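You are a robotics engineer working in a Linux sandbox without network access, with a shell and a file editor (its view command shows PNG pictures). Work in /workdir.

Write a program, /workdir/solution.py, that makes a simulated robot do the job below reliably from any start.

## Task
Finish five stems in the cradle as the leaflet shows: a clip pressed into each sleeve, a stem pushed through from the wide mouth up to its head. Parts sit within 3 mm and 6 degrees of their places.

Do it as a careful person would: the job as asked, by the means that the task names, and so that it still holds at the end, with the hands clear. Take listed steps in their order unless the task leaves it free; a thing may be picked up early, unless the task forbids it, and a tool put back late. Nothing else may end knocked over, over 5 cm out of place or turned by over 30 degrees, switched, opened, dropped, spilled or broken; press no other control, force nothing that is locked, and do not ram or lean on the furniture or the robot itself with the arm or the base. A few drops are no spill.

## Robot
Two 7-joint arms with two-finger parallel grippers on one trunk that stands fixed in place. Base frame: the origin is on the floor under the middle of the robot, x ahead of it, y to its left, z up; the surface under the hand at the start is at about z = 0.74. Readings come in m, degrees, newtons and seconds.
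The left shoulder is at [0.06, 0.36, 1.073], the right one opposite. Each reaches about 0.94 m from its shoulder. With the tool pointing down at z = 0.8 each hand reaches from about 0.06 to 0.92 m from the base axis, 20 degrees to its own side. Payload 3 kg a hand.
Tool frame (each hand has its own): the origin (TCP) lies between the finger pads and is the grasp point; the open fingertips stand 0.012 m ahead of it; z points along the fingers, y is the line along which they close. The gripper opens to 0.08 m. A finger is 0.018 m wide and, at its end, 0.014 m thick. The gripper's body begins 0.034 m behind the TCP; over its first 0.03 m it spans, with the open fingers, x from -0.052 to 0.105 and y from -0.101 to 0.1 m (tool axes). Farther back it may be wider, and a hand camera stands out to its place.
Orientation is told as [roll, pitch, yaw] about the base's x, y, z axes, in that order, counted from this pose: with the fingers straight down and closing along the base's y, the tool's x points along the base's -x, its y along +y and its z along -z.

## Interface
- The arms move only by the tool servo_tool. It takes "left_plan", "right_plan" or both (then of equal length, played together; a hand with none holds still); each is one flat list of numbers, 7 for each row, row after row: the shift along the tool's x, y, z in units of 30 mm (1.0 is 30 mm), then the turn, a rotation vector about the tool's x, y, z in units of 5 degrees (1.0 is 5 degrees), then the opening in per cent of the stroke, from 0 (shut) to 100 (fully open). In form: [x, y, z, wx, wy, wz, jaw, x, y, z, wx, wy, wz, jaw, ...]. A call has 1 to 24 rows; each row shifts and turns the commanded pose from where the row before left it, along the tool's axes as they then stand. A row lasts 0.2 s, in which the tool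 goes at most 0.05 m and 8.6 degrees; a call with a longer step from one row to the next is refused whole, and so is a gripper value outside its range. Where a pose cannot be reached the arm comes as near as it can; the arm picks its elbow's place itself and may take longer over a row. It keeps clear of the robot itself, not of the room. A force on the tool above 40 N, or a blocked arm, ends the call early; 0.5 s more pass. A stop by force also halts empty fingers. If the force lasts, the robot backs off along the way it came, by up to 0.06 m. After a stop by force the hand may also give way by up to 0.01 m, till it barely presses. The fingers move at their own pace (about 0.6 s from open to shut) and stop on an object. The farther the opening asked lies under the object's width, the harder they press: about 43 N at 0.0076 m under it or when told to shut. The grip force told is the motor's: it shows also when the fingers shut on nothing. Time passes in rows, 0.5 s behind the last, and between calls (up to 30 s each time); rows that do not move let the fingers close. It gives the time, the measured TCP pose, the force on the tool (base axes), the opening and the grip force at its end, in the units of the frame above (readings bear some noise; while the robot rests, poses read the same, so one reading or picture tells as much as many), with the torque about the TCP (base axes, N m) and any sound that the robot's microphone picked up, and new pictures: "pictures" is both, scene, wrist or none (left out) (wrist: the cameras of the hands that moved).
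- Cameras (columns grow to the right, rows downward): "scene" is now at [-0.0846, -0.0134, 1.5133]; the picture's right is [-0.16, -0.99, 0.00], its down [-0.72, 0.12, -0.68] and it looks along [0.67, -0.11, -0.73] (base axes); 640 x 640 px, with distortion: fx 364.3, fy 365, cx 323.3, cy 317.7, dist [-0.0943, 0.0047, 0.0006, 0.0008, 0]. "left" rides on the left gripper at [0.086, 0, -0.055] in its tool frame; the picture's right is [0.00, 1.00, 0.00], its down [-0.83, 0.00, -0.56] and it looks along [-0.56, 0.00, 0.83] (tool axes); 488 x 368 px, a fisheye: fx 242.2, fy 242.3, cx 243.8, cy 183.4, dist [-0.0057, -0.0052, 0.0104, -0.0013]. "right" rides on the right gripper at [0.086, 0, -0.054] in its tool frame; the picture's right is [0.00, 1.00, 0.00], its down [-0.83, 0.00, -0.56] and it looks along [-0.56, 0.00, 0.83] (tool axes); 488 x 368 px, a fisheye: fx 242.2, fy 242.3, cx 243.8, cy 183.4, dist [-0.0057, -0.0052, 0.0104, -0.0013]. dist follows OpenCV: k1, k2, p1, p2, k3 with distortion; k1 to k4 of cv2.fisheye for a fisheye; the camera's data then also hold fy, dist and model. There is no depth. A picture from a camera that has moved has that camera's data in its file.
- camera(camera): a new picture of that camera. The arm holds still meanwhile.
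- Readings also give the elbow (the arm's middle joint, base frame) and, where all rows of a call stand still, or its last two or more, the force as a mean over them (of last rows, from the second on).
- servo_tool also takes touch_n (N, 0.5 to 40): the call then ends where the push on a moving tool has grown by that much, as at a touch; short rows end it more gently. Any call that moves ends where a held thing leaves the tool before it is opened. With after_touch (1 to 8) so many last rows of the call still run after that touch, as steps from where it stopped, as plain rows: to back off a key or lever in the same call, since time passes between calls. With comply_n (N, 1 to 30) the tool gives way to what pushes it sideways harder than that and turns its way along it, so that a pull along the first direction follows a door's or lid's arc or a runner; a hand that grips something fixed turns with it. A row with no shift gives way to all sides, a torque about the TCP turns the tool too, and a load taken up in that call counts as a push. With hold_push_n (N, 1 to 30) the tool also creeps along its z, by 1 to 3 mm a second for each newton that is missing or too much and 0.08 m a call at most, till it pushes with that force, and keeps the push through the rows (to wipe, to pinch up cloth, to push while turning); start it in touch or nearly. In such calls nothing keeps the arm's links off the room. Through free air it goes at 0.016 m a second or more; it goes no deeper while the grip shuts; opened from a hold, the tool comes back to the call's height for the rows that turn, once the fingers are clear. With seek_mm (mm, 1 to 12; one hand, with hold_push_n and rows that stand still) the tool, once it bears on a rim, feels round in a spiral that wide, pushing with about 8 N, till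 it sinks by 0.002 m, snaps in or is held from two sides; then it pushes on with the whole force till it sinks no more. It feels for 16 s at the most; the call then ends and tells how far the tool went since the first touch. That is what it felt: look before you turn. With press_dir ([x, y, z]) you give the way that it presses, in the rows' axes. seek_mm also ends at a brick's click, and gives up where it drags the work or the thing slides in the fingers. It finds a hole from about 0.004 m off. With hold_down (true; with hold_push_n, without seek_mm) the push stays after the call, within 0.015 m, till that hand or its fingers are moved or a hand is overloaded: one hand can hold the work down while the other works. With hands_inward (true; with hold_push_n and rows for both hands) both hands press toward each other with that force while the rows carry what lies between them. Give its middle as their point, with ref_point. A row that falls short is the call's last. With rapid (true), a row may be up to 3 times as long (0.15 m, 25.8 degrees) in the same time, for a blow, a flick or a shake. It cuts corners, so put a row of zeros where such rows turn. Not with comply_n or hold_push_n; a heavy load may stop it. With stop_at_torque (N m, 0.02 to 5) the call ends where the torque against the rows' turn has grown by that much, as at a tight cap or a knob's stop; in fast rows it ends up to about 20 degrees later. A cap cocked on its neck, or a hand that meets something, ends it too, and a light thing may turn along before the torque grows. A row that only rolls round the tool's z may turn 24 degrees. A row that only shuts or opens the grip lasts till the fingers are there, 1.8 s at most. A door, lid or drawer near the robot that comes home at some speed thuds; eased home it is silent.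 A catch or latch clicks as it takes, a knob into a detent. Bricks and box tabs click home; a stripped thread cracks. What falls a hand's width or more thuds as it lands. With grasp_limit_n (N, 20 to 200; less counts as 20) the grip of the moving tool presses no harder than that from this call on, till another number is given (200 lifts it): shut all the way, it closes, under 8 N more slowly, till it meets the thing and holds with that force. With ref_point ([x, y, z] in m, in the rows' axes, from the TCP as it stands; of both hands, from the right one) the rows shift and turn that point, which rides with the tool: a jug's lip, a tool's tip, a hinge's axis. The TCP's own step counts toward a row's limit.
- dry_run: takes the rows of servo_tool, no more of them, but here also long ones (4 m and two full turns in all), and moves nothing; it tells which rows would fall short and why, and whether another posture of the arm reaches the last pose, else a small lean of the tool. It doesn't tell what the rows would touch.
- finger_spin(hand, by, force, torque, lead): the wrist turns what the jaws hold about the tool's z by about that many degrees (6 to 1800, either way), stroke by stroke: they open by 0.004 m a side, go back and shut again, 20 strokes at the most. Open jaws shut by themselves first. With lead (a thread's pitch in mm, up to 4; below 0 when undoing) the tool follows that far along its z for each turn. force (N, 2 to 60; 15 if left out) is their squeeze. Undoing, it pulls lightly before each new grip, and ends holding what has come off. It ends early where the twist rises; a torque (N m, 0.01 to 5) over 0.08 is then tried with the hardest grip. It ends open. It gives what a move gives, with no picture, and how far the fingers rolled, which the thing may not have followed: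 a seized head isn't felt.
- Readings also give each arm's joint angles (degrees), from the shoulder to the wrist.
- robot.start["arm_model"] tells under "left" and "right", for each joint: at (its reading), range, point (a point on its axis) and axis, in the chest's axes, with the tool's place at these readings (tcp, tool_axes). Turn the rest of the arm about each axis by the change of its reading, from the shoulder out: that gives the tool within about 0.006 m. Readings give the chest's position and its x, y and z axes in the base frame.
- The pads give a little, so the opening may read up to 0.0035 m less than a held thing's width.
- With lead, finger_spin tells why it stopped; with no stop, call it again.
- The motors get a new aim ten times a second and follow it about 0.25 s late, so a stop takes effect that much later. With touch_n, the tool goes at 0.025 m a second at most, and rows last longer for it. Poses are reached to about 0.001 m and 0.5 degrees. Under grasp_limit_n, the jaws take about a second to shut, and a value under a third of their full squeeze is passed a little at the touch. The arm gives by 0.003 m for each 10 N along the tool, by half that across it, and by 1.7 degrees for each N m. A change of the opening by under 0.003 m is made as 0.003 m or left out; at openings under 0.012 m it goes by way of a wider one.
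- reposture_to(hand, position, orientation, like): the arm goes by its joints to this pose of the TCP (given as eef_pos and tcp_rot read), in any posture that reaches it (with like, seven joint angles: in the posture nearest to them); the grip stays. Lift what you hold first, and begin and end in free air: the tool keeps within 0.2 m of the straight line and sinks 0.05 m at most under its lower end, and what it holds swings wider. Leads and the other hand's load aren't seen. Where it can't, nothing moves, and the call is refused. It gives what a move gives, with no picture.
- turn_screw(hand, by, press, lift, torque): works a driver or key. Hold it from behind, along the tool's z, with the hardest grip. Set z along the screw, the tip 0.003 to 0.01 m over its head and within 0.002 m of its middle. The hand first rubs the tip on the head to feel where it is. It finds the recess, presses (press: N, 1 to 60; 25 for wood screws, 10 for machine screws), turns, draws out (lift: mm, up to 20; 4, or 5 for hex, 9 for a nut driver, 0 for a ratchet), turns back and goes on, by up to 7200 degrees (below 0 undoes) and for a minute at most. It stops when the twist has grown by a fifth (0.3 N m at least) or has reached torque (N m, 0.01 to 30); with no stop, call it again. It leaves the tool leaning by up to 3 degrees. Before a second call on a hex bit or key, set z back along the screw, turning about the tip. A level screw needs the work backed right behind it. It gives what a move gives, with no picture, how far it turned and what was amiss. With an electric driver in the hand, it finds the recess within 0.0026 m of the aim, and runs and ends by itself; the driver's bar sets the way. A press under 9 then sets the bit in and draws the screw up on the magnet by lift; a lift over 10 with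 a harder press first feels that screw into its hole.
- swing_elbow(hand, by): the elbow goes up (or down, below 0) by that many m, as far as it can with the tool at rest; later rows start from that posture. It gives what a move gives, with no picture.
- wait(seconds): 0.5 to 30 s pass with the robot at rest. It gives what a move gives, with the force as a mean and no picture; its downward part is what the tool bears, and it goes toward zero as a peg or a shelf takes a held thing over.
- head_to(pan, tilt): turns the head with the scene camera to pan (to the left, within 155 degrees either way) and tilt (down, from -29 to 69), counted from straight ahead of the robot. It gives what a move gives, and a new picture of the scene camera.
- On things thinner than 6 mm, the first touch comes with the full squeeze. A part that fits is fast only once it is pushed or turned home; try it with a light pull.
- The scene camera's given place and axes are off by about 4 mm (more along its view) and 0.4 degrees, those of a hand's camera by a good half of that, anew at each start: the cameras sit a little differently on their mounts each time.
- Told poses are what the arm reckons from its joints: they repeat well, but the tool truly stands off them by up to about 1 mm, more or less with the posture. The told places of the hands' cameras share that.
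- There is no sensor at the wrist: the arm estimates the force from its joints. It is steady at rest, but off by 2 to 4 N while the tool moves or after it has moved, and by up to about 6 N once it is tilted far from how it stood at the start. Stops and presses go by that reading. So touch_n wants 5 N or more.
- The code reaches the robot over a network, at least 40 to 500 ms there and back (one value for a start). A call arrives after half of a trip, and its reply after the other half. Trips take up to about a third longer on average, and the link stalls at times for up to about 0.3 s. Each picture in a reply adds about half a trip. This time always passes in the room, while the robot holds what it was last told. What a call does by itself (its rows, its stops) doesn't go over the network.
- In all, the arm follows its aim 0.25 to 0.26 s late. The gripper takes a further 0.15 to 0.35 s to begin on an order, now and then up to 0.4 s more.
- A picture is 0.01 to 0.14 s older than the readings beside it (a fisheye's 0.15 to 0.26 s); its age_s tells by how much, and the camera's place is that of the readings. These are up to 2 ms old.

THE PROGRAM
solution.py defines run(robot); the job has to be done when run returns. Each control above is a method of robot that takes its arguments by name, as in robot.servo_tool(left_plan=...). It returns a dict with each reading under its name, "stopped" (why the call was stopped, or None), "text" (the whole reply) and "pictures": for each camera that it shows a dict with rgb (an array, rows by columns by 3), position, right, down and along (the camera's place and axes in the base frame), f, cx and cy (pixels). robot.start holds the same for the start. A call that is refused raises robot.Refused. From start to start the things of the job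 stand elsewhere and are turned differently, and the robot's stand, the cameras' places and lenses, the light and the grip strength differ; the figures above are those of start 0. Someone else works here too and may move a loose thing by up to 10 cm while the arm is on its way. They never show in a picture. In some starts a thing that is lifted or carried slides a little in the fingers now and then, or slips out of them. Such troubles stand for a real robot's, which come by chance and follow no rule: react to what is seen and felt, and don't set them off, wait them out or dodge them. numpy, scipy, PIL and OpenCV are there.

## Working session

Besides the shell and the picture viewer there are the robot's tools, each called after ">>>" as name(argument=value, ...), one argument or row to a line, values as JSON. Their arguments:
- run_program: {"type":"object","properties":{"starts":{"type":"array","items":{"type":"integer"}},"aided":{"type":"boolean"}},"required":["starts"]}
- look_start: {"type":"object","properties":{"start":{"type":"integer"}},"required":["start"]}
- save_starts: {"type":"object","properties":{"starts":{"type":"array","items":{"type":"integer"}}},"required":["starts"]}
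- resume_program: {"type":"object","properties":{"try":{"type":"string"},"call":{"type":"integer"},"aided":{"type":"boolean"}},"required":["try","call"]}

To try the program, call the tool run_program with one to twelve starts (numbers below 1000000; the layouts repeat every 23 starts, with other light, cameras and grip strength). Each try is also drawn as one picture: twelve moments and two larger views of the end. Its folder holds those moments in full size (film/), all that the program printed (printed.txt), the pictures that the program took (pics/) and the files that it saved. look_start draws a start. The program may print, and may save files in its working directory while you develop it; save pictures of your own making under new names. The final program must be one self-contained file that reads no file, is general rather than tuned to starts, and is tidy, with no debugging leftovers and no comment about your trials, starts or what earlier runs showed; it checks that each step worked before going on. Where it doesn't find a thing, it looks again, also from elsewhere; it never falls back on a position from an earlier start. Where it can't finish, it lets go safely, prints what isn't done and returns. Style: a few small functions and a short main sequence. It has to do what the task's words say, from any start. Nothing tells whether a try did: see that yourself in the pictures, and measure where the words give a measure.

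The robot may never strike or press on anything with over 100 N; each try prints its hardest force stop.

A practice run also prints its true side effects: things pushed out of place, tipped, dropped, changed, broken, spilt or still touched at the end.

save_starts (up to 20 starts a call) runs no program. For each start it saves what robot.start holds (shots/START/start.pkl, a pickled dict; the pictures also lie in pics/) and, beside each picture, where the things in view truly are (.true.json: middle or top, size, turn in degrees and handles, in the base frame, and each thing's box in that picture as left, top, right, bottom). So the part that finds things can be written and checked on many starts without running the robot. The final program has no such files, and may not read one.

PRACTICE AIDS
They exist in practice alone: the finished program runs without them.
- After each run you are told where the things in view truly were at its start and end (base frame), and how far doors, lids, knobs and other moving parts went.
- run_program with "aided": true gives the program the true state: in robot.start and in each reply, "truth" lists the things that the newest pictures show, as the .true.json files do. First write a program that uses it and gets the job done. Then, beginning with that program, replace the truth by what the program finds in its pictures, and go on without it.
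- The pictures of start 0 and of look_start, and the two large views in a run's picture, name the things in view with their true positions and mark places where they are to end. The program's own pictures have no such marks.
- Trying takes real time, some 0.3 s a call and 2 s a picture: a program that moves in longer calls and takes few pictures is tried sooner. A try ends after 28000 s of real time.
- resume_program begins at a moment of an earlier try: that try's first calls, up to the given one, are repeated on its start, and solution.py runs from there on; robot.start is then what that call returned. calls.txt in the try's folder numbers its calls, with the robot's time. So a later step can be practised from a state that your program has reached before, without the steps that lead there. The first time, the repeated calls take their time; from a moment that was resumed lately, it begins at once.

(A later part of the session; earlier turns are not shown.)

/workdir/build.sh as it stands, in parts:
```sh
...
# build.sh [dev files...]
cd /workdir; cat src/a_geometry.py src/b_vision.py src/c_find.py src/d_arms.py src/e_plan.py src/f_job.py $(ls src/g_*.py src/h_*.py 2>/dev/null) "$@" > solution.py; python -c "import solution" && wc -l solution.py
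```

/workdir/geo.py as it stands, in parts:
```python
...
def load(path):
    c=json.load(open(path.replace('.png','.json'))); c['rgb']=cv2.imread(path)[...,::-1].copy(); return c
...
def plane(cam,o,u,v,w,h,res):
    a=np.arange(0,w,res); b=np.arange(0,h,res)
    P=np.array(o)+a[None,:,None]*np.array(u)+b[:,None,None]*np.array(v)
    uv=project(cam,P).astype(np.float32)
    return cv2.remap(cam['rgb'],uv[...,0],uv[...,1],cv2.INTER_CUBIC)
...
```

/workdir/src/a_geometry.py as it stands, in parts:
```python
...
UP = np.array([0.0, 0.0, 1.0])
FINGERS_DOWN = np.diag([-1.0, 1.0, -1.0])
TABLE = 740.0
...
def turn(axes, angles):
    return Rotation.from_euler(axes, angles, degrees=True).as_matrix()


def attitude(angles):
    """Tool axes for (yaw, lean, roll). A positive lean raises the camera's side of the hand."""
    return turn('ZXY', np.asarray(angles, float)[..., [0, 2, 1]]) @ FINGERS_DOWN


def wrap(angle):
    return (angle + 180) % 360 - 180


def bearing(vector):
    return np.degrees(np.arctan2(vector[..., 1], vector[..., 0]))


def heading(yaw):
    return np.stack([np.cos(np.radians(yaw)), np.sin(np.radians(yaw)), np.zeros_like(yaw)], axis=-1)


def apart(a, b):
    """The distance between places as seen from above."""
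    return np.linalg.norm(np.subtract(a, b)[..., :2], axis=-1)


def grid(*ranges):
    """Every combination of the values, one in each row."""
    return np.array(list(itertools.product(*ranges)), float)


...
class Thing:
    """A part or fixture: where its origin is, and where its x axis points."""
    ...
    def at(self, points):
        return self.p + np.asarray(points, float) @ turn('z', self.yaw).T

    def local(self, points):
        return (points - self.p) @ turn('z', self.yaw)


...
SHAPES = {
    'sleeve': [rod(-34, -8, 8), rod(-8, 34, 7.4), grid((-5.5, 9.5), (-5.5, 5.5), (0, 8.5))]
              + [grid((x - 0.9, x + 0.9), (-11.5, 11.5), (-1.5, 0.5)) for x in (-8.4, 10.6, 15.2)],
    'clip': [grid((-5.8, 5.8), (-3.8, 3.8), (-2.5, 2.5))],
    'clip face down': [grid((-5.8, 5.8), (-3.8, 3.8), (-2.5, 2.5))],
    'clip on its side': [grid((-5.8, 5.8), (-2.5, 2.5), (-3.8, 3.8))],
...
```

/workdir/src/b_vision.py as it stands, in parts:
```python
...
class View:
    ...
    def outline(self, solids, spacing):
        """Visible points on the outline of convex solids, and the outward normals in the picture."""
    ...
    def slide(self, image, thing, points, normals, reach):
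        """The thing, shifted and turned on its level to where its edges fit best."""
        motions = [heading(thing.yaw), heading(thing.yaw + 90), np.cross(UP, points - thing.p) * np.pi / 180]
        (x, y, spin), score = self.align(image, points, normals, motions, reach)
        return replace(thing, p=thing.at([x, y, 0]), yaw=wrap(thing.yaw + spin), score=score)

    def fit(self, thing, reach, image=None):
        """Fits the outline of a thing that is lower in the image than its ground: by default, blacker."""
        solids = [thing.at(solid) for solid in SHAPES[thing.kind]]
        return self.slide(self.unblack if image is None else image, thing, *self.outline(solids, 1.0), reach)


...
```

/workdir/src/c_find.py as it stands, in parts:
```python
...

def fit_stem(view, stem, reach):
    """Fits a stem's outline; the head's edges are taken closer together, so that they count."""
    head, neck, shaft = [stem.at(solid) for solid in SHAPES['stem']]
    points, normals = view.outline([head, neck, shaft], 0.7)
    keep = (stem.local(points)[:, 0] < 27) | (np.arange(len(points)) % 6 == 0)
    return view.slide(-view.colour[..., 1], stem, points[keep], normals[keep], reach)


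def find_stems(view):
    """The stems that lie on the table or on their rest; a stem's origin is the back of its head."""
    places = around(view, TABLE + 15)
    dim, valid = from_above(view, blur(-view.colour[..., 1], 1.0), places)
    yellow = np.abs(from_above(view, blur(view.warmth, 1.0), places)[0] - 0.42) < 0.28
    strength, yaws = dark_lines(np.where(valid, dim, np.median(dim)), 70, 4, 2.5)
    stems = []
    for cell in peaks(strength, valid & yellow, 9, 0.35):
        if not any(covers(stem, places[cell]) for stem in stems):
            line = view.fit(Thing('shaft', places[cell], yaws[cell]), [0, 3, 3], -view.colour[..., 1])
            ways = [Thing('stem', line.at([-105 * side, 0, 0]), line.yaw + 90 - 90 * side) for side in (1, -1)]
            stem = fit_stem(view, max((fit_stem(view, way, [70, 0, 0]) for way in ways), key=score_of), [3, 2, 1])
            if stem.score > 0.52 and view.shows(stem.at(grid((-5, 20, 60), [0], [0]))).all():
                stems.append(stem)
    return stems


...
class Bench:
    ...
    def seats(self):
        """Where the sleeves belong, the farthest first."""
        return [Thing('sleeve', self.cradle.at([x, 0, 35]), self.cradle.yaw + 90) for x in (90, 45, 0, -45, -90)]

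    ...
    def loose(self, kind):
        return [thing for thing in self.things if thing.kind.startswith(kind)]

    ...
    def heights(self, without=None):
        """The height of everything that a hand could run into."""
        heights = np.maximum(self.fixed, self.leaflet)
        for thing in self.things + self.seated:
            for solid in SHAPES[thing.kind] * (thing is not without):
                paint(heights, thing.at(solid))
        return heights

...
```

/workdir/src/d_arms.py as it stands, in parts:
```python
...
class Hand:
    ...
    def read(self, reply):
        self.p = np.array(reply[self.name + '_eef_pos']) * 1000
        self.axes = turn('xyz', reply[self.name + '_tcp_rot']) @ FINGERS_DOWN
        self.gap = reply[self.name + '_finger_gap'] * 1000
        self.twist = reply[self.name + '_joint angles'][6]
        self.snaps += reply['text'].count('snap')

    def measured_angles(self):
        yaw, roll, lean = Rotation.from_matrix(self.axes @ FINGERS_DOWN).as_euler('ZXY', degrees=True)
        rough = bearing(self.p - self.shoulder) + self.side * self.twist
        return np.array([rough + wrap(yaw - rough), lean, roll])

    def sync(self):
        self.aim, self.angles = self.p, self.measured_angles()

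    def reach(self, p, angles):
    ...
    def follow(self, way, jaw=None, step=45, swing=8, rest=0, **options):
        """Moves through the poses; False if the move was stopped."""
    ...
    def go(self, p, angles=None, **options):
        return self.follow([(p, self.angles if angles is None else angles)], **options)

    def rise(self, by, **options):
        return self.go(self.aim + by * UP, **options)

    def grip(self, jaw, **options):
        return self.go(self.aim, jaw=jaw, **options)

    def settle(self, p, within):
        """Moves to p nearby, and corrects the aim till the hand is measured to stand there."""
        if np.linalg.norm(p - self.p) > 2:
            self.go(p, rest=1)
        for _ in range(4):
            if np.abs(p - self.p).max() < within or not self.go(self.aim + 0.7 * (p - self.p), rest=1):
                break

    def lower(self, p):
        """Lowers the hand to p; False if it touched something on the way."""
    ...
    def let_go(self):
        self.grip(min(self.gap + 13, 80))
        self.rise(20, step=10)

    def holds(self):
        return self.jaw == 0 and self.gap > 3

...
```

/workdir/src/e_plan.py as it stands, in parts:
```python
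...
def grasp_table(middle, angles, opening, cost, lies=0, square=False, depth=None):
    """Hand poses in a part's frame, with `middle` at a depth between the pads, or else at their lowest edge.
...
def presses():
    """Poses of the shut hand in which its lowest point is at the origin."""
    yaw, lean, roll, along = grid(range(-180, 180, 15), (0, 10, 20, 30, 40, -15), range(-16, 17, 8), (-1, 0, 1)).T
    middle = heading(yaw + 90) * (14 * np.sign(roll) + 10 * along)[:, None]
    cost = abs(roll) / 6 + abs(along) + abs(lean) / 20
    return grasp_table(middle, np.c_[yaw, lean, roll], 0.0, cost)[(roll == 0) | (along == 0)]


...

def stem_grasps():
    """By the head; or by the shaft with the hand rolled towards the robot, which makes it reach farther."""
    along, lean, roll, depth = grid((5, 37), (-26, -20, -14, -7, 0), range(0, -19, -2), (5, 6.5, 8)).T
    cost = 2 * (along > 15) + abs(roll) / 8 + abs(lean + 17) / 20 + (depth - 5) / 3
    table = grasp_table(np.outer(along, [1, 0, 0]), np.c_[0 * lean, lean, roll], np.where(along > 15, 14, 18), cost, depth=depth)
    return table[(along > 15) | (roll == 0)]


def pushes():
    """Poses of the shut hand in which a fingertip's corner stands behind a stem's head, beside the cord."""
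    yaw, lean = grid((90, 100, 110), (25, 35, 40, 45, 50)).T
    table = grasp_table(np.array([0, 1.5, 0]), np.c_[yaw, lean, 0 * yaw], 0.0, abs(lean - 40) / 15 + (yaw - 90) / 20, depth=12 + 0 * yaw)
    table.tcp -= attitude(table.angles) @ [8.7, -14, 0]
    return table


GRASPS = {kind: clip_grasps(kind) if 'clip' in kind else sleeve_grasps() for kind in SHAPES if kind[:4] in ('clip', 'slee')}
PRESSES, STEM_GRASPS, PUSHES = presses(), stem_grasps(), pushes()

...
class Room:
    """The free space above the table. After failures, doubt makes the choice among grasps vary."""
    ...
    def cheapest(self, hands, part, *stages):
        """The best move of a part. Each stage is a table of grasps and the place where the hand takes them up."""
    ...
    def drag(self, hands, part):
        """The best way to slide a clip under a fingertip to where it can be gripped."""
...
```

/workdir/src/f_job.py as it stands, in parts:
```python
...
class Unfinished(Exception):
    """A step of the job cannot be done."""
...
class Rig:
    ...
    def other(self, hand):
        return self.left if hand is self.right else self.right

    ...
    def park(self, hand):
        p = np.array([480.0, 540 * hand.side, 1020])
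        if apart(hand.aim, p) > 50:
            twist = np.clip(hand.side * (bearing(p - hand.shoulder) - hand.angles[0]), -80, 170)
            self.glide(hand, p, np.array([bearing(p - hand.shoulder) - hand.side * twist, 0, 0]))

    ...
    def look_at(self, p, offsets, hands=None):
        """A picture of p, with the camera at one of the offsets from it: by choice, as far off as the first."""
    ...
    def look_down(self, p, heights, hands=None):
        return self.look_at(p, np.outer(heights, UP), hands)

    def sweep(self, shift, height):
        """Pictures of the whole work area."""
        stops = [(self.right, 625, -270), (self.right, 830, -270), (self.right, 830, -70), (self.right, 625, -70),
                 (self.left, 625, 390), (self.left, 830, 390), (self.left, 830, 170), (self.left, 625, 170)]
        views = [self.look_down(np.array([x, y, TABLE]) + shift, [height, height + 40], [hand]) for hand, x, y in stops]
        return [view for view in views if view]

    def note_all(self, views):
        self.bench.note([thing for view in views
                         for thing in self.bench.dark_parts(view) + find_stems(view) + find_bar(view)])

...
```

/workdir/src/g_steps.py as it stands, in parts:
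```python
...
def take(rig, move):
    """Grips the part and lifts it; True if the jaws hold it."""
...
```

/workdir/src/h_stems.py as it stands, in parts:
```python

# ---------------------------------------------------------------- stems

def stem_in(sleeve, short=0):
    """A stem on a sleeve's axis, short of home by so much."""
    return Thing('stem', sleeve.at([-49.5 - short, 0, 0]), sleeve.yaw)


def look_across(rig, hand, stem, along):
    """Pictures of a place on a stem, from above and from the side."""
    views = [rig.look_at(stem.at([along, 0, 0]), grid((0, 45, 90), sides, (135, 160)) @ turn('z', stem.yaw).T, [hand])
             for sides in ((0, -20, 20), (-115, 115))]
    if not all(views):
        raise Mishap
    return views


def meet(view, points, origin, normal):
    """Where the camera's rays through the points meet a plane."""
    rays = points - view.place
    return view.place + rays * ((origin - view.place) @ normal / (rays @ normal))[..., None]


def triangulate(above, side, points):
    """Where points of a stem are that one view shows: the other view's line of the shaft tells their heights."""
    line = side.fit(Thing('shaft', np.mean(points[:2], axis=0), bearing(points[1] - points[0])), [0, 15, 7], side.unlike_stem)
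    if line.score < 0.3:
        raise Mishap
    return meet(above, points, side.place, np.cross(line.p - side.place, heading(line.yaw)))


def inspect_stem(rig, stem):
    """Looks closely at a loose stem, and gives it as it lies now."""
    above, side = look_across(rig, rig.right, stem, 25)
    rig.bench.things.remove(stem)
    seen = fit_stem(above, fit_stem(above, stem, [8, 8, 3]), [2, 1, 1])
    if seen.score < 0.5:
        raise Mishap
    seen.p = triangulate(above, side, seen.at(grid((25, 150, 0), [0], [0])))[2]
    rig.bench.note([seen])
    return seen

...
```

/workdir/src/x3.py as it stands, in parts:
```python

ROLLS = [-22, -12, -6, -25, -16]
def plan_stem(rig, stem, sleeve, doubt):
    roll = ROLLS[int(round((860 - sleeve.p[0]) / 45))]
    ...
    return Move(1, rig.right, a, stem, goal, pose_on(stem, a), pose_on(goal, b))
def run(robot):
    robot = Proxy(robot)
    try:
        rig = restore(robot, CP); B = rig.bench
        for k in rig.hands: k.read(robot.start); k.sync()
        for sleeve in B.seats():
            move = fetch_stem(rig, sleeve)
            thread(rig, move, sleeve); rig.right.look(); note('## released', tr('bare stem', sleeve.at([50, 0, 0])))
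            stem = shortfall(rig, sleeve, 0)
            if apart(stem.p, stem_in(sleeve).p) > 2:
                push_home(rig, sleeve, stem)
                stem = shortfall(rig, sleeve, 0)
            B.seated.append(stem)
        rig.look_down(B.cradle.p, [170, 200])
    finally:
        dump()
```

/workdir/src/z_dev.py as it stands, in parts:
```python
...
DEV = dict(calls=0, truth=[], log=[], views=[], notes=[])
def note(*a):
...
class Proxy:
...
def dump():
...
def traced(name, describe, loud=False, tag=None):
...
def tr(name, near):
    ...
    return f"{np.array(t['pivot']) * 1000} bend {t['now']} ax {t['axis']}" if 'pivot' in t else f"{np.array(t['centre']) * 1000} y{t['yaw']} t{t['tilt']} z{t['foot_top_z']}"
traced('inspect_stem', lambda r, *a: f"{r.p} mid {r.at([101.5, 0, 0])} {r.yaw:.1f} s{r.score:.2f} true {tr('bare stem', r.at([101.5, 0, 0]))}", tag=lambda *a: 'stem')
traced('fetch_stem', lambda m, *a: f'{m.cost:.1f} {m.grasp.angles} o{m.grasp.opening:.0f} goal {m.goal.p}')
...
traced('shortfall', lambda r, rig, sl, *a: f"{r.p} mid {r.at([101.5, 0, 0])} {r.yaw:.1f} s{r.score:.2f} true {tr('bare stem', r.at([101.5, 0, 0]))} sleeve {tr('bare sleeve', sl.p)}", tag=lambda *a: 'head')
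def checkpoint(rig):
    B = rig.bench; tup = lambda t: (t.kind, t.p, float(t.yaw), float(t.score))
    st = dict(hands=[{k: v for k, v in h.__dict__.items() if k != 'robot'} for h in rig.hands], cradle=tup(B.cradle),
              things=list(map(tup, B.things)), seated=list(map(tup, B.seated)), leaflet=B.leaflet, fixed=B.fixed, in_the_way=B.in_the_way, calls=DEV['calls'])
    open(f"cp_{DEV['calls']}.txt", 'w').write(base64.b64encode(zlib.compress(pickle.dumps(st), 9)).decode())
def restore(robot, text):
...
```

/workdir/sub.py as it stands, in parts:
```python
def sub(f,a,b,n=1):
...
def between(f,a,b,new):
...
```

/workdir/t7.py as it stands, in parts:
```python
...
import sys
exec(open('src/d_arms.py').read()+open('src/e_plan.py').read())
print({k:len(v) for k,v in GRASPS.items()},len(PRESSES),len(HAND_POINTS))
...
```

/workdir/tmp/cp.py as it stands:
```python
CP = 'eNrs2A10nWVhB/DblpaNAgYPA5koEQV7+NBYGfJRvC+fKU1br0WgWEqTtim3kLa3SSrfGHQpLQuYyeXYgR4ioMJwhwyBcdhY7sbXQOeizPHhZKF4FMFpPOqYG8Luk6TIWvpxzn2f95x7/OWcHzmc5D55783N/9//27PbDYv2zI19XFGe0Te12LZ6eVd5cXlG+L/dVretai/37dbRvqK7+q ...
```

View /workdir/tmp/m.png

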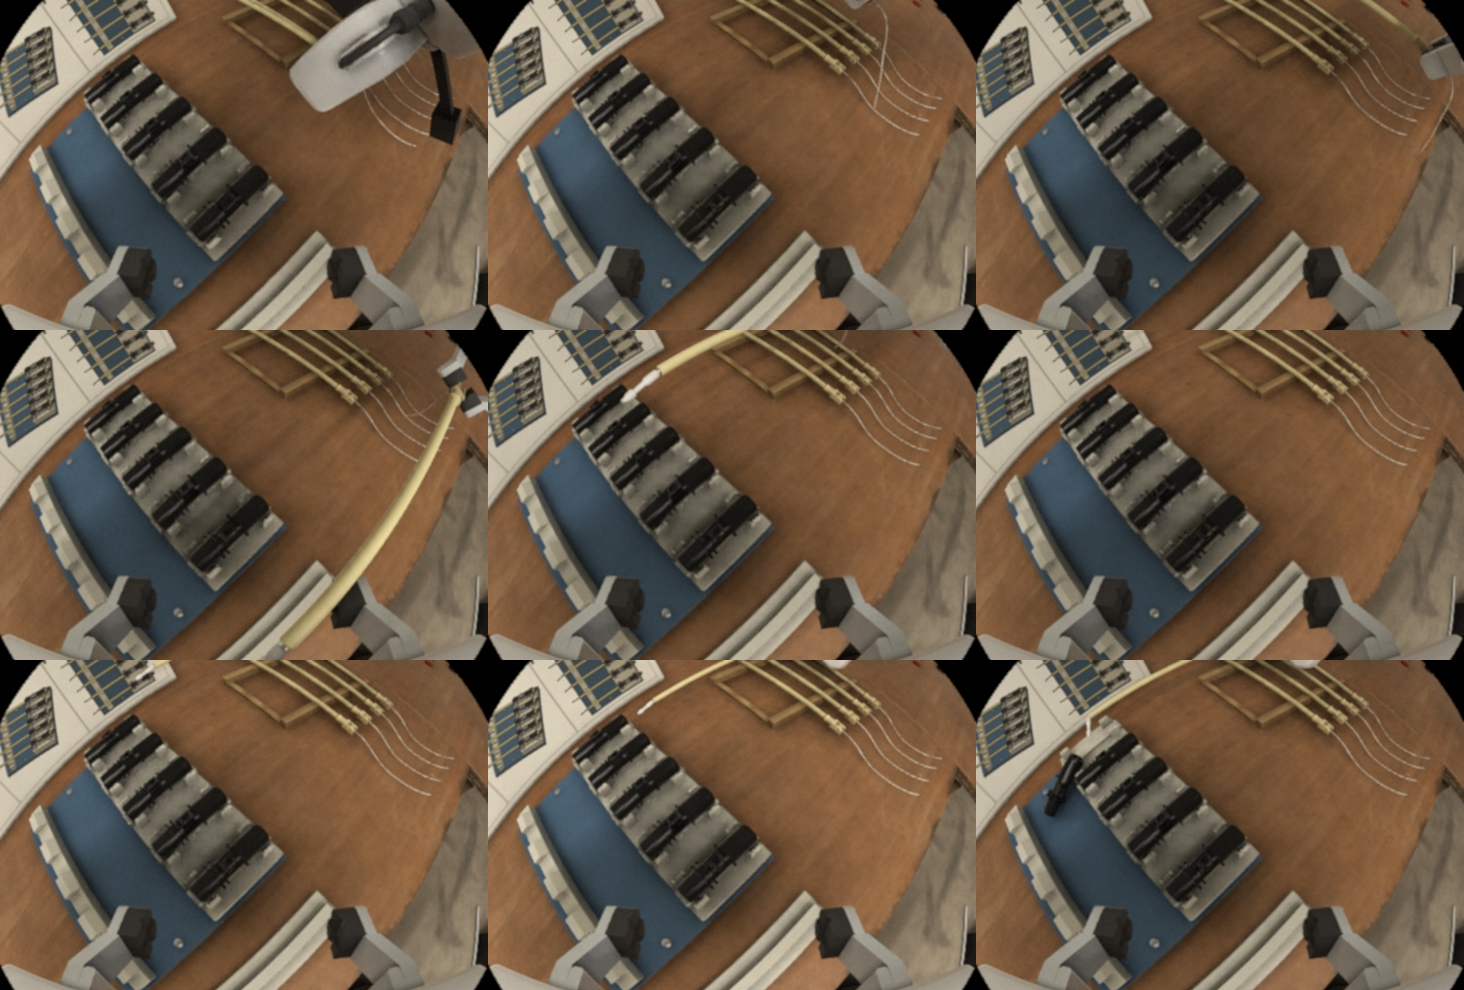

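```bash
cd /workdir && python - <<'E'
import pickle,numpy as np
for d in ['032_start14','031_start14']:
  for v in pickle.load(open(f'runs/{d}/views.pkl','rb')):
    ts=sorted([t for t in v['truth'] if t['name']=='bare stem'],key=lambda t:-t['centre'][1])
    print(d[:3],v['call'],' | '.join(f"{(np.array(t['centre'])*1000).round().astype(int)} y{t['yaw']:.0f} t{t['tilt']}" for t in ts))
v=pickle.load(open(f'runs/032_start14/views.pkl','rb'))[-1]
for t in v['truth']: print(t)
E
```

```text
032 472 [ 797 -199  755] y-2 t0 | [ 794 -234  755] y-4 t0 | [ 791 -270  755] y-5 t0 | [ 787 -306  755] y-6 t0 | [ 784 -341  755] y-8 t0
032 475 [ 797 -199  755] y-2 t0 | [ 794 -234  755] y-4 t0 | [ 791 -270  755] y-5 t0 | [ 787 -306  755] y-6 t0 | [ 784 -341  755] y-8 t0
032 489 [ 861 -190  777] y90 t22 | [ 794 -234  755] y-4 t0 | [ 791 -268  755] y-3 t0 | [ 788 -291  755] y4 t0 | [ 781 -331  755] y13 t45
032 493 [ 861 -190  776] y90 t22 | [ 794 -234  755] y-4 t0 | [ 791 -268  755] y-3 t0 | [ 788 -291  755] y4 t0 | [ 781 -331  755] y13 t45
032 502 [860  31 774] y90 t0 | [ 794 -227  755] y-4 t135 | [ 790 -268  755] y-3 t0 | [ 788 -291  755] y4 t0 | [ 781 -329  755] y14 t45
032 506 [860  31 774] y90 t0 | [ 794 -227  755] y-4 t135 | [ 790 -268  755] y-3 t0 | [ 788 -291  755] y4 t0 | [ 781 -329  755] y14 t45
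032 517 [861  35 774] y89 t0 | [ 794 -227  755] y-4 t135 | [ 790 -268  755] y-3 t0 | [ 788 -291  755] y4 t0 | [ 781 -329  755] y14 t45
032 521 [861  35 774] y89 t0 | [ 794 -227  755] y-4 t135 | [ 790 -268  755] y-3 t0 | [ 788 -291  755] y4 t0 | [ 781 -329  755] y14 t45
032 524 [861  35 774] y89 t0 | [ 794 -227  755] y-4 t135 | [ 790 -268  755] y-3 t0 | [ 788 -291  755] y4 t0 | [ 781 -329  755] y14 t45
032 538 [861  35 774] y89 t0 | [ 817 -190  776] y89 t146 | [ 790 -268  755] y-3 t0 | [ 788 -291  755] y4 t0 | [ 781 -329  755] y14 t45
032 542 [861  35 774] y89 t0 | [ 817 -190  776] y89 t146 | [ 790 -268  755] y-3 t0 | [ 788 -291  755] y4 t0 | [ 781 -329  755] y14 t45
031 472 [ 797 -199  755] y-2 t0 | [ 794 -234  755] y-4 t0 | [ 791 -270  755] y-5 t0 | [ 787 -306  755] y-6 t0 | [ 784 -341  755] y-8 t0
031 475 [ 797 -199  755] y-2 t0 | [ 794 -234  755] y-4 t0 | [ 791 -270  755] y-5 t0 | [ 787 -306  755] y-6 t0 | [ 784 -341  755] y-8 t0
031 490 [ 861 -197  776] y90 t22 | [ 794 -234  755] y-4 t0 | [ 791 -270  755] y-5 t0 | [ 787 -306  755] y-6 t0 | [ 784 -341  755] y-8 t0
031 494 [ 861 -197  776] y90 t22 | [ 794 -234  755] y-4 t0 | [ 791 -270  755] y-5 t0 | [ 787 -306  755] y-6 t0 | [ 784 -341  755] y-8 t0
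031 502 [ 874 -162  753] y91 t6 | [ 798 -231  755] y-5 t0 | [ 791 -250  755] y-5 t90 | [ 789 -303  755] y-5 t0 | [ 786 -338  755] y-8 t0
031 506 [ 874 -162  753] y91 t6 | [ 798 -231  755] y-5 t0 | [ 791 -250  755] y-5 t90 | [ 789 -303  755] y-5 t0 | [ 786 -338  755] y-8 t0
031 517 [ 874 -162  753] y91 t6 | [ 798 -231  755] y-5 t0 | [ 791 -250  755] y-5 t90 | [ 789 -303  755] y-5 t0 | [ 786 -338  755] y-8 t0
031 521 [ 874 -162  753] y91 t6 | [ 798 -231  755] y-5 t0 | [ 791 -250  755] y-5 t90 | [ 789 -303  755] y-5 t0 | [ 786 -338  755] y-8 t0
031 524 [ 874 -162  753] y91 t6 | [ 798 -231  755] y-5 t0 | [ 791 -250  755] y-5 t90 | [ 789 -303  755] y-5 t0 | [ 786 -338  755] y-8 t0
{'name': 'bare sleeve', 'centre': [0.725, -0.017, 0.776], 'size': [0.068, 0.023, 0.017], 'yaw': 90.0, 'tilt': 0, 'foot_top_z': [0.767, 0.784]}
{'name': 'bare stem', 'centre': [0.861, 0.035, 0.774], 'size': [0.203, 0.012, 0.008], 'yaw': 89.0, 'tilt': 0, 'foot_top_z': [0.77, 0.778]}
{'name': 'bare sleeve', 'centre': [0.77, -0.017, 0.776], 'size': [0.068, 0.023, 0.017], 'yaw': 90.0, 'tilt': 0, 'foot_top_z': [0.767, 0.784]}
{'name': 'bare stem', 'centre': [0.817, -0.19, 0.776], 'size': [0.203, 0.012, 0.008], 'yaw': 89.0, 'tilt': 146, 'foot_top_z': [0.768, 0.783]}
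{'name': 'bare sleeve', 'centre': [0.68, -0.017, 0.776], 'size': [0.068, 0.023, 0.017], 'yaw': 90.0, 'tilt': 0, 'foot_top_z': [0.767, 0.784]}
{'name': 'bare stem', 'centre': [0.79, -0.268, 0.755], 'size': [0.203, 0.012, 0.008], 'yaw': -3.0, 'tilt': 0, 'foot_top_z': [0.751, 0.759]}
{'name': 'bare sleeve', 'centre': [0.815, -0.018, 0.776], 'size': [0.068, 0.023, 0.017], 'yaw': 90.0, 'tilt': 0, 'foot_top_z': [0.767, 0.784]}
{'name': 'bare stem', 'centre': [0.788, -0.291, 0.755], 'size': [0.203, 0.012, 0.008], 'yaw': 4.0, 'tilt': 0, 'foot_top_z': [0.751, 0.759]}
{'name': 'bare sleeve', 'centre': [0.86, -0.016, 0.776], 'size': [0.068, 0.023, 0.017], 'yaw': 90.0, 'tilt': 0, 'foot_top_z': [0.767, 0.784]}
{'name': 'bare stem', 'centre': [0.781, -0.329, 0.755], 'size': [0.203, 0.012, 0.008], 'yaw': 14.0, 'tilt': 45, 'foot_top_z': [0.748, 0.762]}
{'name': 'roller clip', 'centre': [0.725, -0.015, 0.784], 'size': [0.012, 0.008, 0.005], 'yaw': 90.0, 'tilt': 0, 'foot_top_z': [0.782, 0.787]}
{'name': 'roller clip', 'centre': [0.86, -0.014, 0.784], 'size': [0.012, 0.008, 0.005], 'yaw': 90.0, 'tilt': 0, 'foot_top_z': [0.782, 0.787]}
{'name': 'roller clip', 'centre': [0.77, -0.015, 0.784], 'size': [0.012, 0.008, 0.005], 'yaw': 90.0, 'tilt': 0, 'foot_top_z': [0.782, 0.787]}
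{'name': 'roller clip', 'centre': [0.815, -0.016, 0.784], 'size': [0.012, 0.008, 0.005], 'yaw': 92.0, 'tilt': 0, 'foot_top_z': [0.782, 0.787]}
{'name': 'stem rest', 'centre': [0.804, -0.271, 0.746], 'size': [0.19, 0.12, 0.012], 'yaw': -95.0, 'tilt': 0, 'foot_top_z': [0.74, 0.752]}
{'name': 'tied white cord', 'centre': [0.795, -0.348, 0.758], 'corners': [[0.76, -0.399, 0.745], [0.76, -0.399, 0.745], [0.815, -0.292, 0.775], [0.815, -0.292, 0.775]], 'top_z': 0.775}
```

```bash
cd /workdir && python - <<'E'
from sub import *
between('e_plan.py','def stem_grasps','def pushes','''def stem_grasps():
    """Grasps of the head; and the same rolled towards the robot, in which the arm reaches farther."""
    lean, roll, depth = grid((-26, -20, -14, -7, 0), range(0, -19, -2), (6.5, 8, 9.5)).T
    cost = abs(roll) / 8 + abs(lean + 17) / 20 + abs(depth - 7) / 3
    return [grasp_table(np.array([5, 0, 0]), np.c_[0 * lean, lean, rolled], 17.0, cost, depth=depth) for rolled in (0 * roll, roll)]


''')
sub('e_plan.py','PRESSES, STEM_GRASPS, PUSHES = presses(), stem_grasps(), pushes()','PRESSES, PUSHES, (STEM_GRASPS, STEM_HOLDS) = presses(), pushes(), stem_grasps()')
sub('d_arms.py','''    def measured_angles(self):
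        yaw, roll, lean = Rotation.from_matrix(self.axes @ FINGERS_DOWN).as_euler('ZXY', degrees=True)
        rough = bearing(self.p - self.shoulder) + self.side * self.twist
        return np.array([rough + wrap(yaw - rough), lean, roll])

    def sync(self):
        self.aim, self.angles = self.p, self.measured_angles()
''','''    def sync(self):
        self.aim, self.angles = self.p, angles_of(self.axes, bearing(self.p - self.shoulder) + self.side * self.twist)
''')
sub('a_geometry.py','''def wrap(angle):''','''def angles_of(axes, rough_yaw):
    yaw, roll, lean = Rotation.from_matrix(axes @ FINGERS_DOWN).as_euler('ZXY', degrees=True)
    return np.array([rough_yaw + wrap(yaw - rough_yaw), lean, roll])


def unit(vector):
    return vector / np.linalg.norm(vector, axis=-1, keepdims=True)


def wrap(angle):''')
open('src/h_stems.py','w').write('''

# ---------------------------------------------------------------- stems

MOUTH, ALONG = np.array([-34.0, 0, 0]), np.array([1.0, 0, 0])


def stem_in(sleeve, short=0, lower=0):
    """A stem on a sleeve's axis, short of home by so much."""
    return Thing('stem', sleeve.at([-49.5 - short, 0, -lower]), sleeve.yaw)


def look_at_stem(rig, hand, stem, along, sides):
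    """A picture of a place on a stem, with the camera so far to one of its sides."""
    view = rig.look_at(stem.at([along, 0, 0]), grid((0, 45, 90), sides, (135, 160)) @ turn('z', stem.yaw).T, [hand])
    if not view:
        raise Mishap
    return view


def meet(view, point, origin, normal):
    """Where the camera's ray through the point meets a plane."""
    return view.place + (point - view.place) * ((origin - view.place) @ normal) / ((point - view.place) @ normal)


def triangulate(above, side, shaft, point):
    """Where a point of a stem is that one view shows: the other view's line of the shaft tells its height."""
    line = side.fit(shaft, [0, 15, 7], side.unlike_stem)
    if line.score < 0.3:
        raise Mishap
    return meet(above, point, side.place, np.cross(line.p - side.place, heading(line.yaw)))


def plan_stem(rig, stem, sleeve, doubt):
    """The best grasp, and how far short of home the arm's reach makes it let go."""
    room = Room(rig.bench.heights(stem), doubt)
    passing = [(STEM_HOLDS, stem_in(sleeve, short, 3)) for short in range(235, 110, -15)]
    moves = []
    for short in (14, 45, 60, 75, 90, 105):
        move = room.cheapest([rig.right], stem, (STEM_GRASPS, stem), *passing, (STEM_HOLDS, stem_in(sleeve, short)))
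        moves.append(replace(move, cost=move.cost + short / 25 + (short / 80) ** 4))
    return min(moves, key=cost_of)


def choose_stem(rig, sleeve, doubt):
    """Looks at the loose stems afresh, and plans for the one that is easiest to take."""
    bench = rig.bench
    above = rig.look_down(np.median([stem.at([70, 0, 0]) for stem in bench.loose('stem')], axis=0), [200, 230, 260], [rig.right])
    bench.things = [thing for thing in bench.things if thing.kind != 'stem']
    bench.note(find_stems(above) if above else [])
    moves = [plan_stem(rig, stem, sleeve, doubt) for stem in bench.loose('stem')]
    if not moves:
        raise Mishap
    stem = min(moves, key=lambda move: min(move.cost, 50) - move.part.p[1] / 30).part
    side = look_at_stem(rig, rig.right, stem, 40, (-115, 115))
    stem.p = triangulate(above, side, Thing('shaft', stem.at([88, 0, 0]), stem.yaw), stem.p)
    return plan_stem(rig, stem, sleeve, doubt)


def roll_stem(rig, stem, eighths):
    """Rolls a stem towards its freer side under the shut fingers' tip, by so many eighths of a turn."""
    flat = PRESSES[(PRESSES.angles[:, 1:] == 0).all(axis=1) & (PRESSES.cost == 0)]
    others = [stem.local(other.p)[1] for other in rig.bench.loose('stem') if other is not stem]
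    travel = -5.5 * eighths * np.sign(min(others, key=abs, default=-1))
    stages = [(flat, replace(stem, p=stem.at([85, aside, 2.5]))) for aside in (-travel / 4, travel * 3 / 4)]
    move = Room(rig.bench.heights(stem)).cheapest([rig.right], stem, *stages)
    if move.cost == np.inf:
        raise Mishap
    drag(rig, replace(move, goal=stem))


def fetch_stem(rig, sleeve):
    """Gets a stem into the right hand. The width of its head in the jaws tells whether it lies flat."""
    hand = rig.right
    for doubt in range(10):
        if not rig.bench.loose('stem'):
            rig.note_all(rig.sweep(np.array([20, 0, 0]), 210))
            continue
        move = choose_stem(rig, sleeve, doubt / 3)
        if move.cost == np.inf:
            roll_stem(rig, move.part, 4)
        elif take(rig, move):
            width = hand.gap
            if abs(width - 10.9) < 0.9:
                return move
            hand.lower(move.start[0])
            hand.let_go()
            rig.bench.note([move.part])
            roll_stem(rig, move.part, 1 if width > 11 else 2)
    raise Unfinished('no stem could be taken')


def swing_stem(hand, p, angles):
    """Lifts a stem till its cord hangs free, turns it clear of the leaflet, and lays the cord out on the way down to p."""
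    high = np.r_[min(hand.aim[0], 660), hand.aim[1], TABLE + 175]
    turned = np.r_[hand.reach(high, angles)[1], angles[1:]]
    way = [(np.r_[hand.aim[:2], high[2]], hand.angles), (high, hand.angles), (high, turned),
           (np.r_[p[:2], high[2]] - 60 * heading(angles[0]), turned)]
    return (hand.follow(way, step=25, swing=4, rest=1) and hand.holds()
            and hand.go(p + 12 * UP, step=15, rest=1) and hand.lower(p))


def sight_tip(rig, expected, roll, sleeve):
    """Looks at the held stem with the other hand's camera: its tip's hinge and end, as they stand to the sleeve."""
    above, side = [look_at_stem(rig, rig.left, expected, 200, sides) for sides in ((0, -20, 20), (-115, 115))]
    rig.park(rig.left)
    line = above.fit(Thing('shaft', expected.at([140, 0, 0]), expected.yaw), [0, 15, 5], above.unlike_stem)
    tip = max((above.fit(Thing('tip', line.at([63, 0, 0]), line.yaw + bend), [12, 0, 8], above.warmth)
               for bend in range(-60, 61, 12)), key=score_of)
    hinge, seen = triangulate(above, side, line, tip.p), above.fit(sleeve, [3, 3, 0])
    if min(line.score, tip.score, seen.score) < 0.3 or np.linalg.norm(hinge - expected.at([203, 0, 0])) > 22:
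        raise Mishap
    end = meet(above, tip.at([22, 0, 0]), hinge, turn('ZX', [expected.yaw, roll])[:, 2])
    return np.array([hinge, end]) + sleeve.p - seen.p


def thread(rig, move, sleeve, ready):
    """Leads the held stem's hinged tip into the sleeve's mouth and pushes on; True if it is far enough in to be let go."""
    hand, forward = move.hand, heading(sleeve.yaw)
    hinge, end = sight_tip(rig, ready, move.end[1][2], sleeve)
    straighten = Rotation.align_vectors([forward], [hinge - ready.p])[0].as_matrix()
    angles, to_hand = angles_of(straighten @ attitude(hand.angles), hand.angles[0]), straighten @ (hand.p - hinge)
    bent = unit(straighten @ (end - hinge)) @ turn('z', sleeve.yaw)
    way = to_hand + sleeve.at(MOUTH - np.array([30 * bent, 18 * bent, 16 * unit(bent + ALONG), 11 * ALONG, -25 * ALONG]))
    hand.go(way[0], angles, step=5)
    hand.settle(way[0], 0.6)
    way, last = way + hand.aim - hand.p, to_hand + move.goal.at([203, 0, 0])
    if hand.follow([(p, angles) for p in way[1:]], step=3, touch_n=7):
        hand.go(last + hand.aim - hand.p, touch_n=7)
    return hand.holds() and (hand.p - to_hand - sleeve.p) @ forward > 40


def sight_head(rig, sleeve, short):
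    """The stem that is in a sleeve, and how far its head still is from the mouth."""
    view = rig.look_down(stem_in(sleeve, short).at([15, 0, 0]), [120, 150, 190])
    seen, stem = view.fit(sleeve, [3, 3, 2]), stem_in(sleeve, short)
    for reach in ([20, 2, 0], [2, 2, 1]):
        stem = fit_stem(view, stem, reach, seen)
    if min(stem.score, seen.score) < 0.4 or apart(seen.p, sleeve.p) > 3.5:
        raise Unfinished('a stem is not seen to lie in its sleeve')
    return stem, -stem_in(seen).local(stem.p)[0]


def push_home(rig, sleeve, stem):
    """Pushes the stem on with a fingertip, till its head is felt to meet the sleeve."""
    behind = replace(stem, p=stem.at([-6, 0, 0]))
    move = Room(rig.bench.heights()).cheapest(rig.hands, stem, (PUSHES, behind), (PUSHES, stem_in(sleeve, 3)))
    hand, (p, angles) = move.hand, move.start
    if move.cost < np.inf and rig.travel(hand, p, angles, jaw=0) and hand.lower(p):
        hand.go(hand.aim + move.end[0] - p + 7 * heading(sleeve.yaw), touch_n=6)
        hand.go(hand.p - 3 * heading(sleeve.yaw))
        hand.rise(25, step=10)


def insert_stem(rig, sleeves):
    """Pushes a stem through the first of the sleeves; gives that sleeve once the head is seen to be home."""
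    sleeve = sleeves[0]
    move = fetch_stem(rig, sleeve)
    hand, ready = move.hand, stem_in(sleeve, 228)
    start = move.end[0] + ready.p - move.goal.p
    if not swing_stem(hand, start, move.end[1]) or not thread(rig, move, sleeve, ready):
        raise Mishap
    short = (start - hand.p) @ heading(sleeve.yaw) + 228
    hand.grip(hand.gap + 8)
    hand.go(hand.aim - 25 * hand.axes[:, 2], step=8)
    for _ in range(4):
        stem, short = sight_head(rig, sleeve, short)
        if short < 1.2:
            rig.bench.seated.append(stem)
            return sleeve
        push_home(rig, sleeve, stem)
        short = 0
    raise Unfinished('a stem does not go home')
''')
between('c_find.py','def fit_stem','def find_stems','''def fit_stem(view, stem, reach, sleeve=None):
    """Fits a stem's outline, save what a sleeve hides; the head's edges are taken closer together, so that they count."""
    points, normals = view.outline([stem.at(solid) for solid in SHAPES['stem']], 0.7)
    keep = (stem.local(points)[:, 0] < 27) | (np.arange(len(points)) % 6 == 0)
    if sleeve:
        keep &= np.abs(sleeve.local(points)[:, 0] - 2) > 38
    return view.slide(view.unlike_stem, stem, points[keep], normals[keep], reach)


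''')
sub('c_find.py','-view.colour[..., 1]','view.unlike_stem',0)
between('z_dev.py',"traced('inspect_stem'",'def checkpoint','''def allstems():
    return ' | '.join(f"{(np.array(t['centre'])*1000).round().astype(int)} y{t['yaw']:.0f} t{t['tilt']}" for t in sorted([t for t in DEV['truth'] if t['name'] == 'bare stem'], key=lambda t: -t['centre'][1]))
traced('choose_stem', lambda m, rig, *a: f"{m.cost:.1f} {m.grasp.angles} {m.end[1]} short {-stem_in(a[0]).local(m.goal.p)[0]:.0f} n{len(rig.bench.loose('stem'))} mid {m.part.at([101.5, 0, 0])} {m.part.yaw:.1f} s{m.part.score:.2f} true {allstems()}", tag=lambda *a: 'stem')
traced('roll_stem', lambda r, rig, s, n: f'{n}')
traced('swing_stem', lambda r, *a: f'{r}')
traced('thread', lambda r, *a: f'{r}')
traced('sight_tip', lambda r, *a: f"{r[0]} {r[1]} true {tr('white tip', r[0])} | {tr('bare stem', a[1].at([101, 0, 0]))} | {tr('bare sleeve', a[3].p)}", tag=lambda *a: 'held')
traced('sight_head', lambda r, rig, sl, *a: f"short {r[1]:.1f} mid {r[0].at([101.5, 0, 0])} {r[0].yaw:.1f} s{r[0].score:.2f} true {tr('bare stem', r[0].at([101.5, 0, 0]))} sleeve {tr('bare sleeve', sl.p)}", tag=lambda *a: 'head')
''')
open('src/x3.py','w').write('''
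def run(robot):
    robot = Proxy(robot)
    try:
        rig = restore(robot, CP); B = rig.bench
        for k in rig.hands: k.read(robot.start); k.sync()
        for sleeve in B.seats():
            insert_stem(rig, [sleeve])
        rig.look_down(B.cradle.p, [170, 200])
    finally:
        dump()
''')
E
./build.sh src/z_dev.py tmp/cp.py src/x3.py; cat t16.py t7.py; python -c "import scipy; print(scipy.__version__)"
```

```text
1332 solution.py
from t7 import *
def stem_in(sl,short): return Thing('stem',sl.at([-49.5-short,0,0]),sl.yaw)
for s in (map(int,sys.argv[1:]) if len(sys.argv)>1 else range(23)):
    H,B,fixed,sl,cl,seats=setup(s); t0=time.time()
    stems=[t for t in fixed if t.kind=='stem']; B.things=list(fixed); seats=seats[::-1]
    mid=Thing('r',np.mean([t.p for t in stems],0),np.mean([t.yaw for t in stems]))
    paint(B.fixed,mid.at(grid((55,175),(-95,95),[-3])))
    B.seated=seats+[Thing('clip',t.at([1.9,0,9.5]),90) for t in seats]; txt=f'{s:2d} {OFF[s]:3d}'
    stems.sort(key=lambda t:-t.p[1]); order=list(stems)
    for seat in seats:
        opts=[]
        for st in stems:
            R=Room(B.heights(st))
            for short in (14,45,60,75,90,105):
                m=R.cheapest(H[1:],st,(STEM_GRASPS,st),(STEM_GRASPS,stem_in(seat,230)),(STEM_GRASPS,stem_in(seat,short)))
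                opts.append((m.cost+short/25+(short/80)**4+stems.index(st)*0.3,short,m))
        c,short,m=min(opts,key=lambda o:o[0]); g=m.grasp
        txt+=f' | #{order.index(m.part)} c{m.cost-g.cost:.1f} {"H" if g.opening>15 else "S"} {g.angles[1]:.0f},{g.angles[2]:.0f} sh{short}'
        stems.remove(m.part); B.things.remove(m.part); B.seated.append(stem_in(seat,0))
    print(txt,flush=True)
from tv import *
import sys
exec(open('src/d_arms.py').read()+open('src/e_plan.py').read())
print({k:len(v) for k,v in GRASPS.items()},len(PRESSES),len(HAND_POINTS))
def setup(s):
    st=pickle.load(open(f'shots/{s}/start.pkl','rb')); H=[Hand(types.SimpleNamespace(start=st),n) for n in('left','right')]
    B=Bench(); B.furnish(Thing('cradle',np.array([770,-67+OFF[s],740.]),0),[mk(s,survey(s)[0])]); lf,bar=pickle.load(open(f'tmp/clutter{s}.pkl','rb')); B.leaflet=lf.astype(np.float32)
    T=things(s); P=lambda t:np.array(t['centre'])*1000
    fixed=[Thing(*b) for b in bar]+[Thing('stem',P(t)-101.5*heading(t['yaw']),t['yaw']) for t in T if t['name']=='bare stem']
    sl=[Thing('sleeve',P(t)*[1,1,0]+748*UP,t['yaw']) for t in T if t['name']=='bare sleeve']; cl=[Thing('clip',P(t)*[1,1,0]+(742.5 if P(t)[2]<748 else 750.5)*UP,t['yaw']) for t in T if t['name']=='roller clip']
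    if s==4: sl=sl[:5]
    seats=[Thing('sleeve',B.cradle.at([45*k-90,0,35]),90) for k in range(5)]
    return H,B,fixed,sl,cl,seats
if __name__=='__main__':
  for s in (map(int,sys.argv[1:]) if len(sys.argv)>1 else range(23)):
    H,B,fixed,sl,cl,seats=setup(s); t0=time.time()
    txt=f'{s:2d}'
    for parts,others,seatings in ((sl,sl+cl,[[]]),(cl,cl,[seats,[]])):
        B.things=fixed+others; txt+=' |'
        for p in parts:
            for B.seated in seatings:
                c,h,g=Room(B.heights(p)).cheapest(H,GRASPS[p.kind],p)
                if c<(2 if p.kind=='sleeve' else 3.5): txt+=' ok'+'*'*(p.kind=='clip' and not B.seated); break
            else:
                txt+=f' [{p.p[0]:.0f},{p.p[1]:.0f} '+(f'c{c:.1f}/{g.cost:.1f} {g.angles.astype(int)} o{g.opening:.0f}]' if c<99 else 'NONE]')
    print(txt,f'{time.time()-t0:.0f}s')
1.16.1
```

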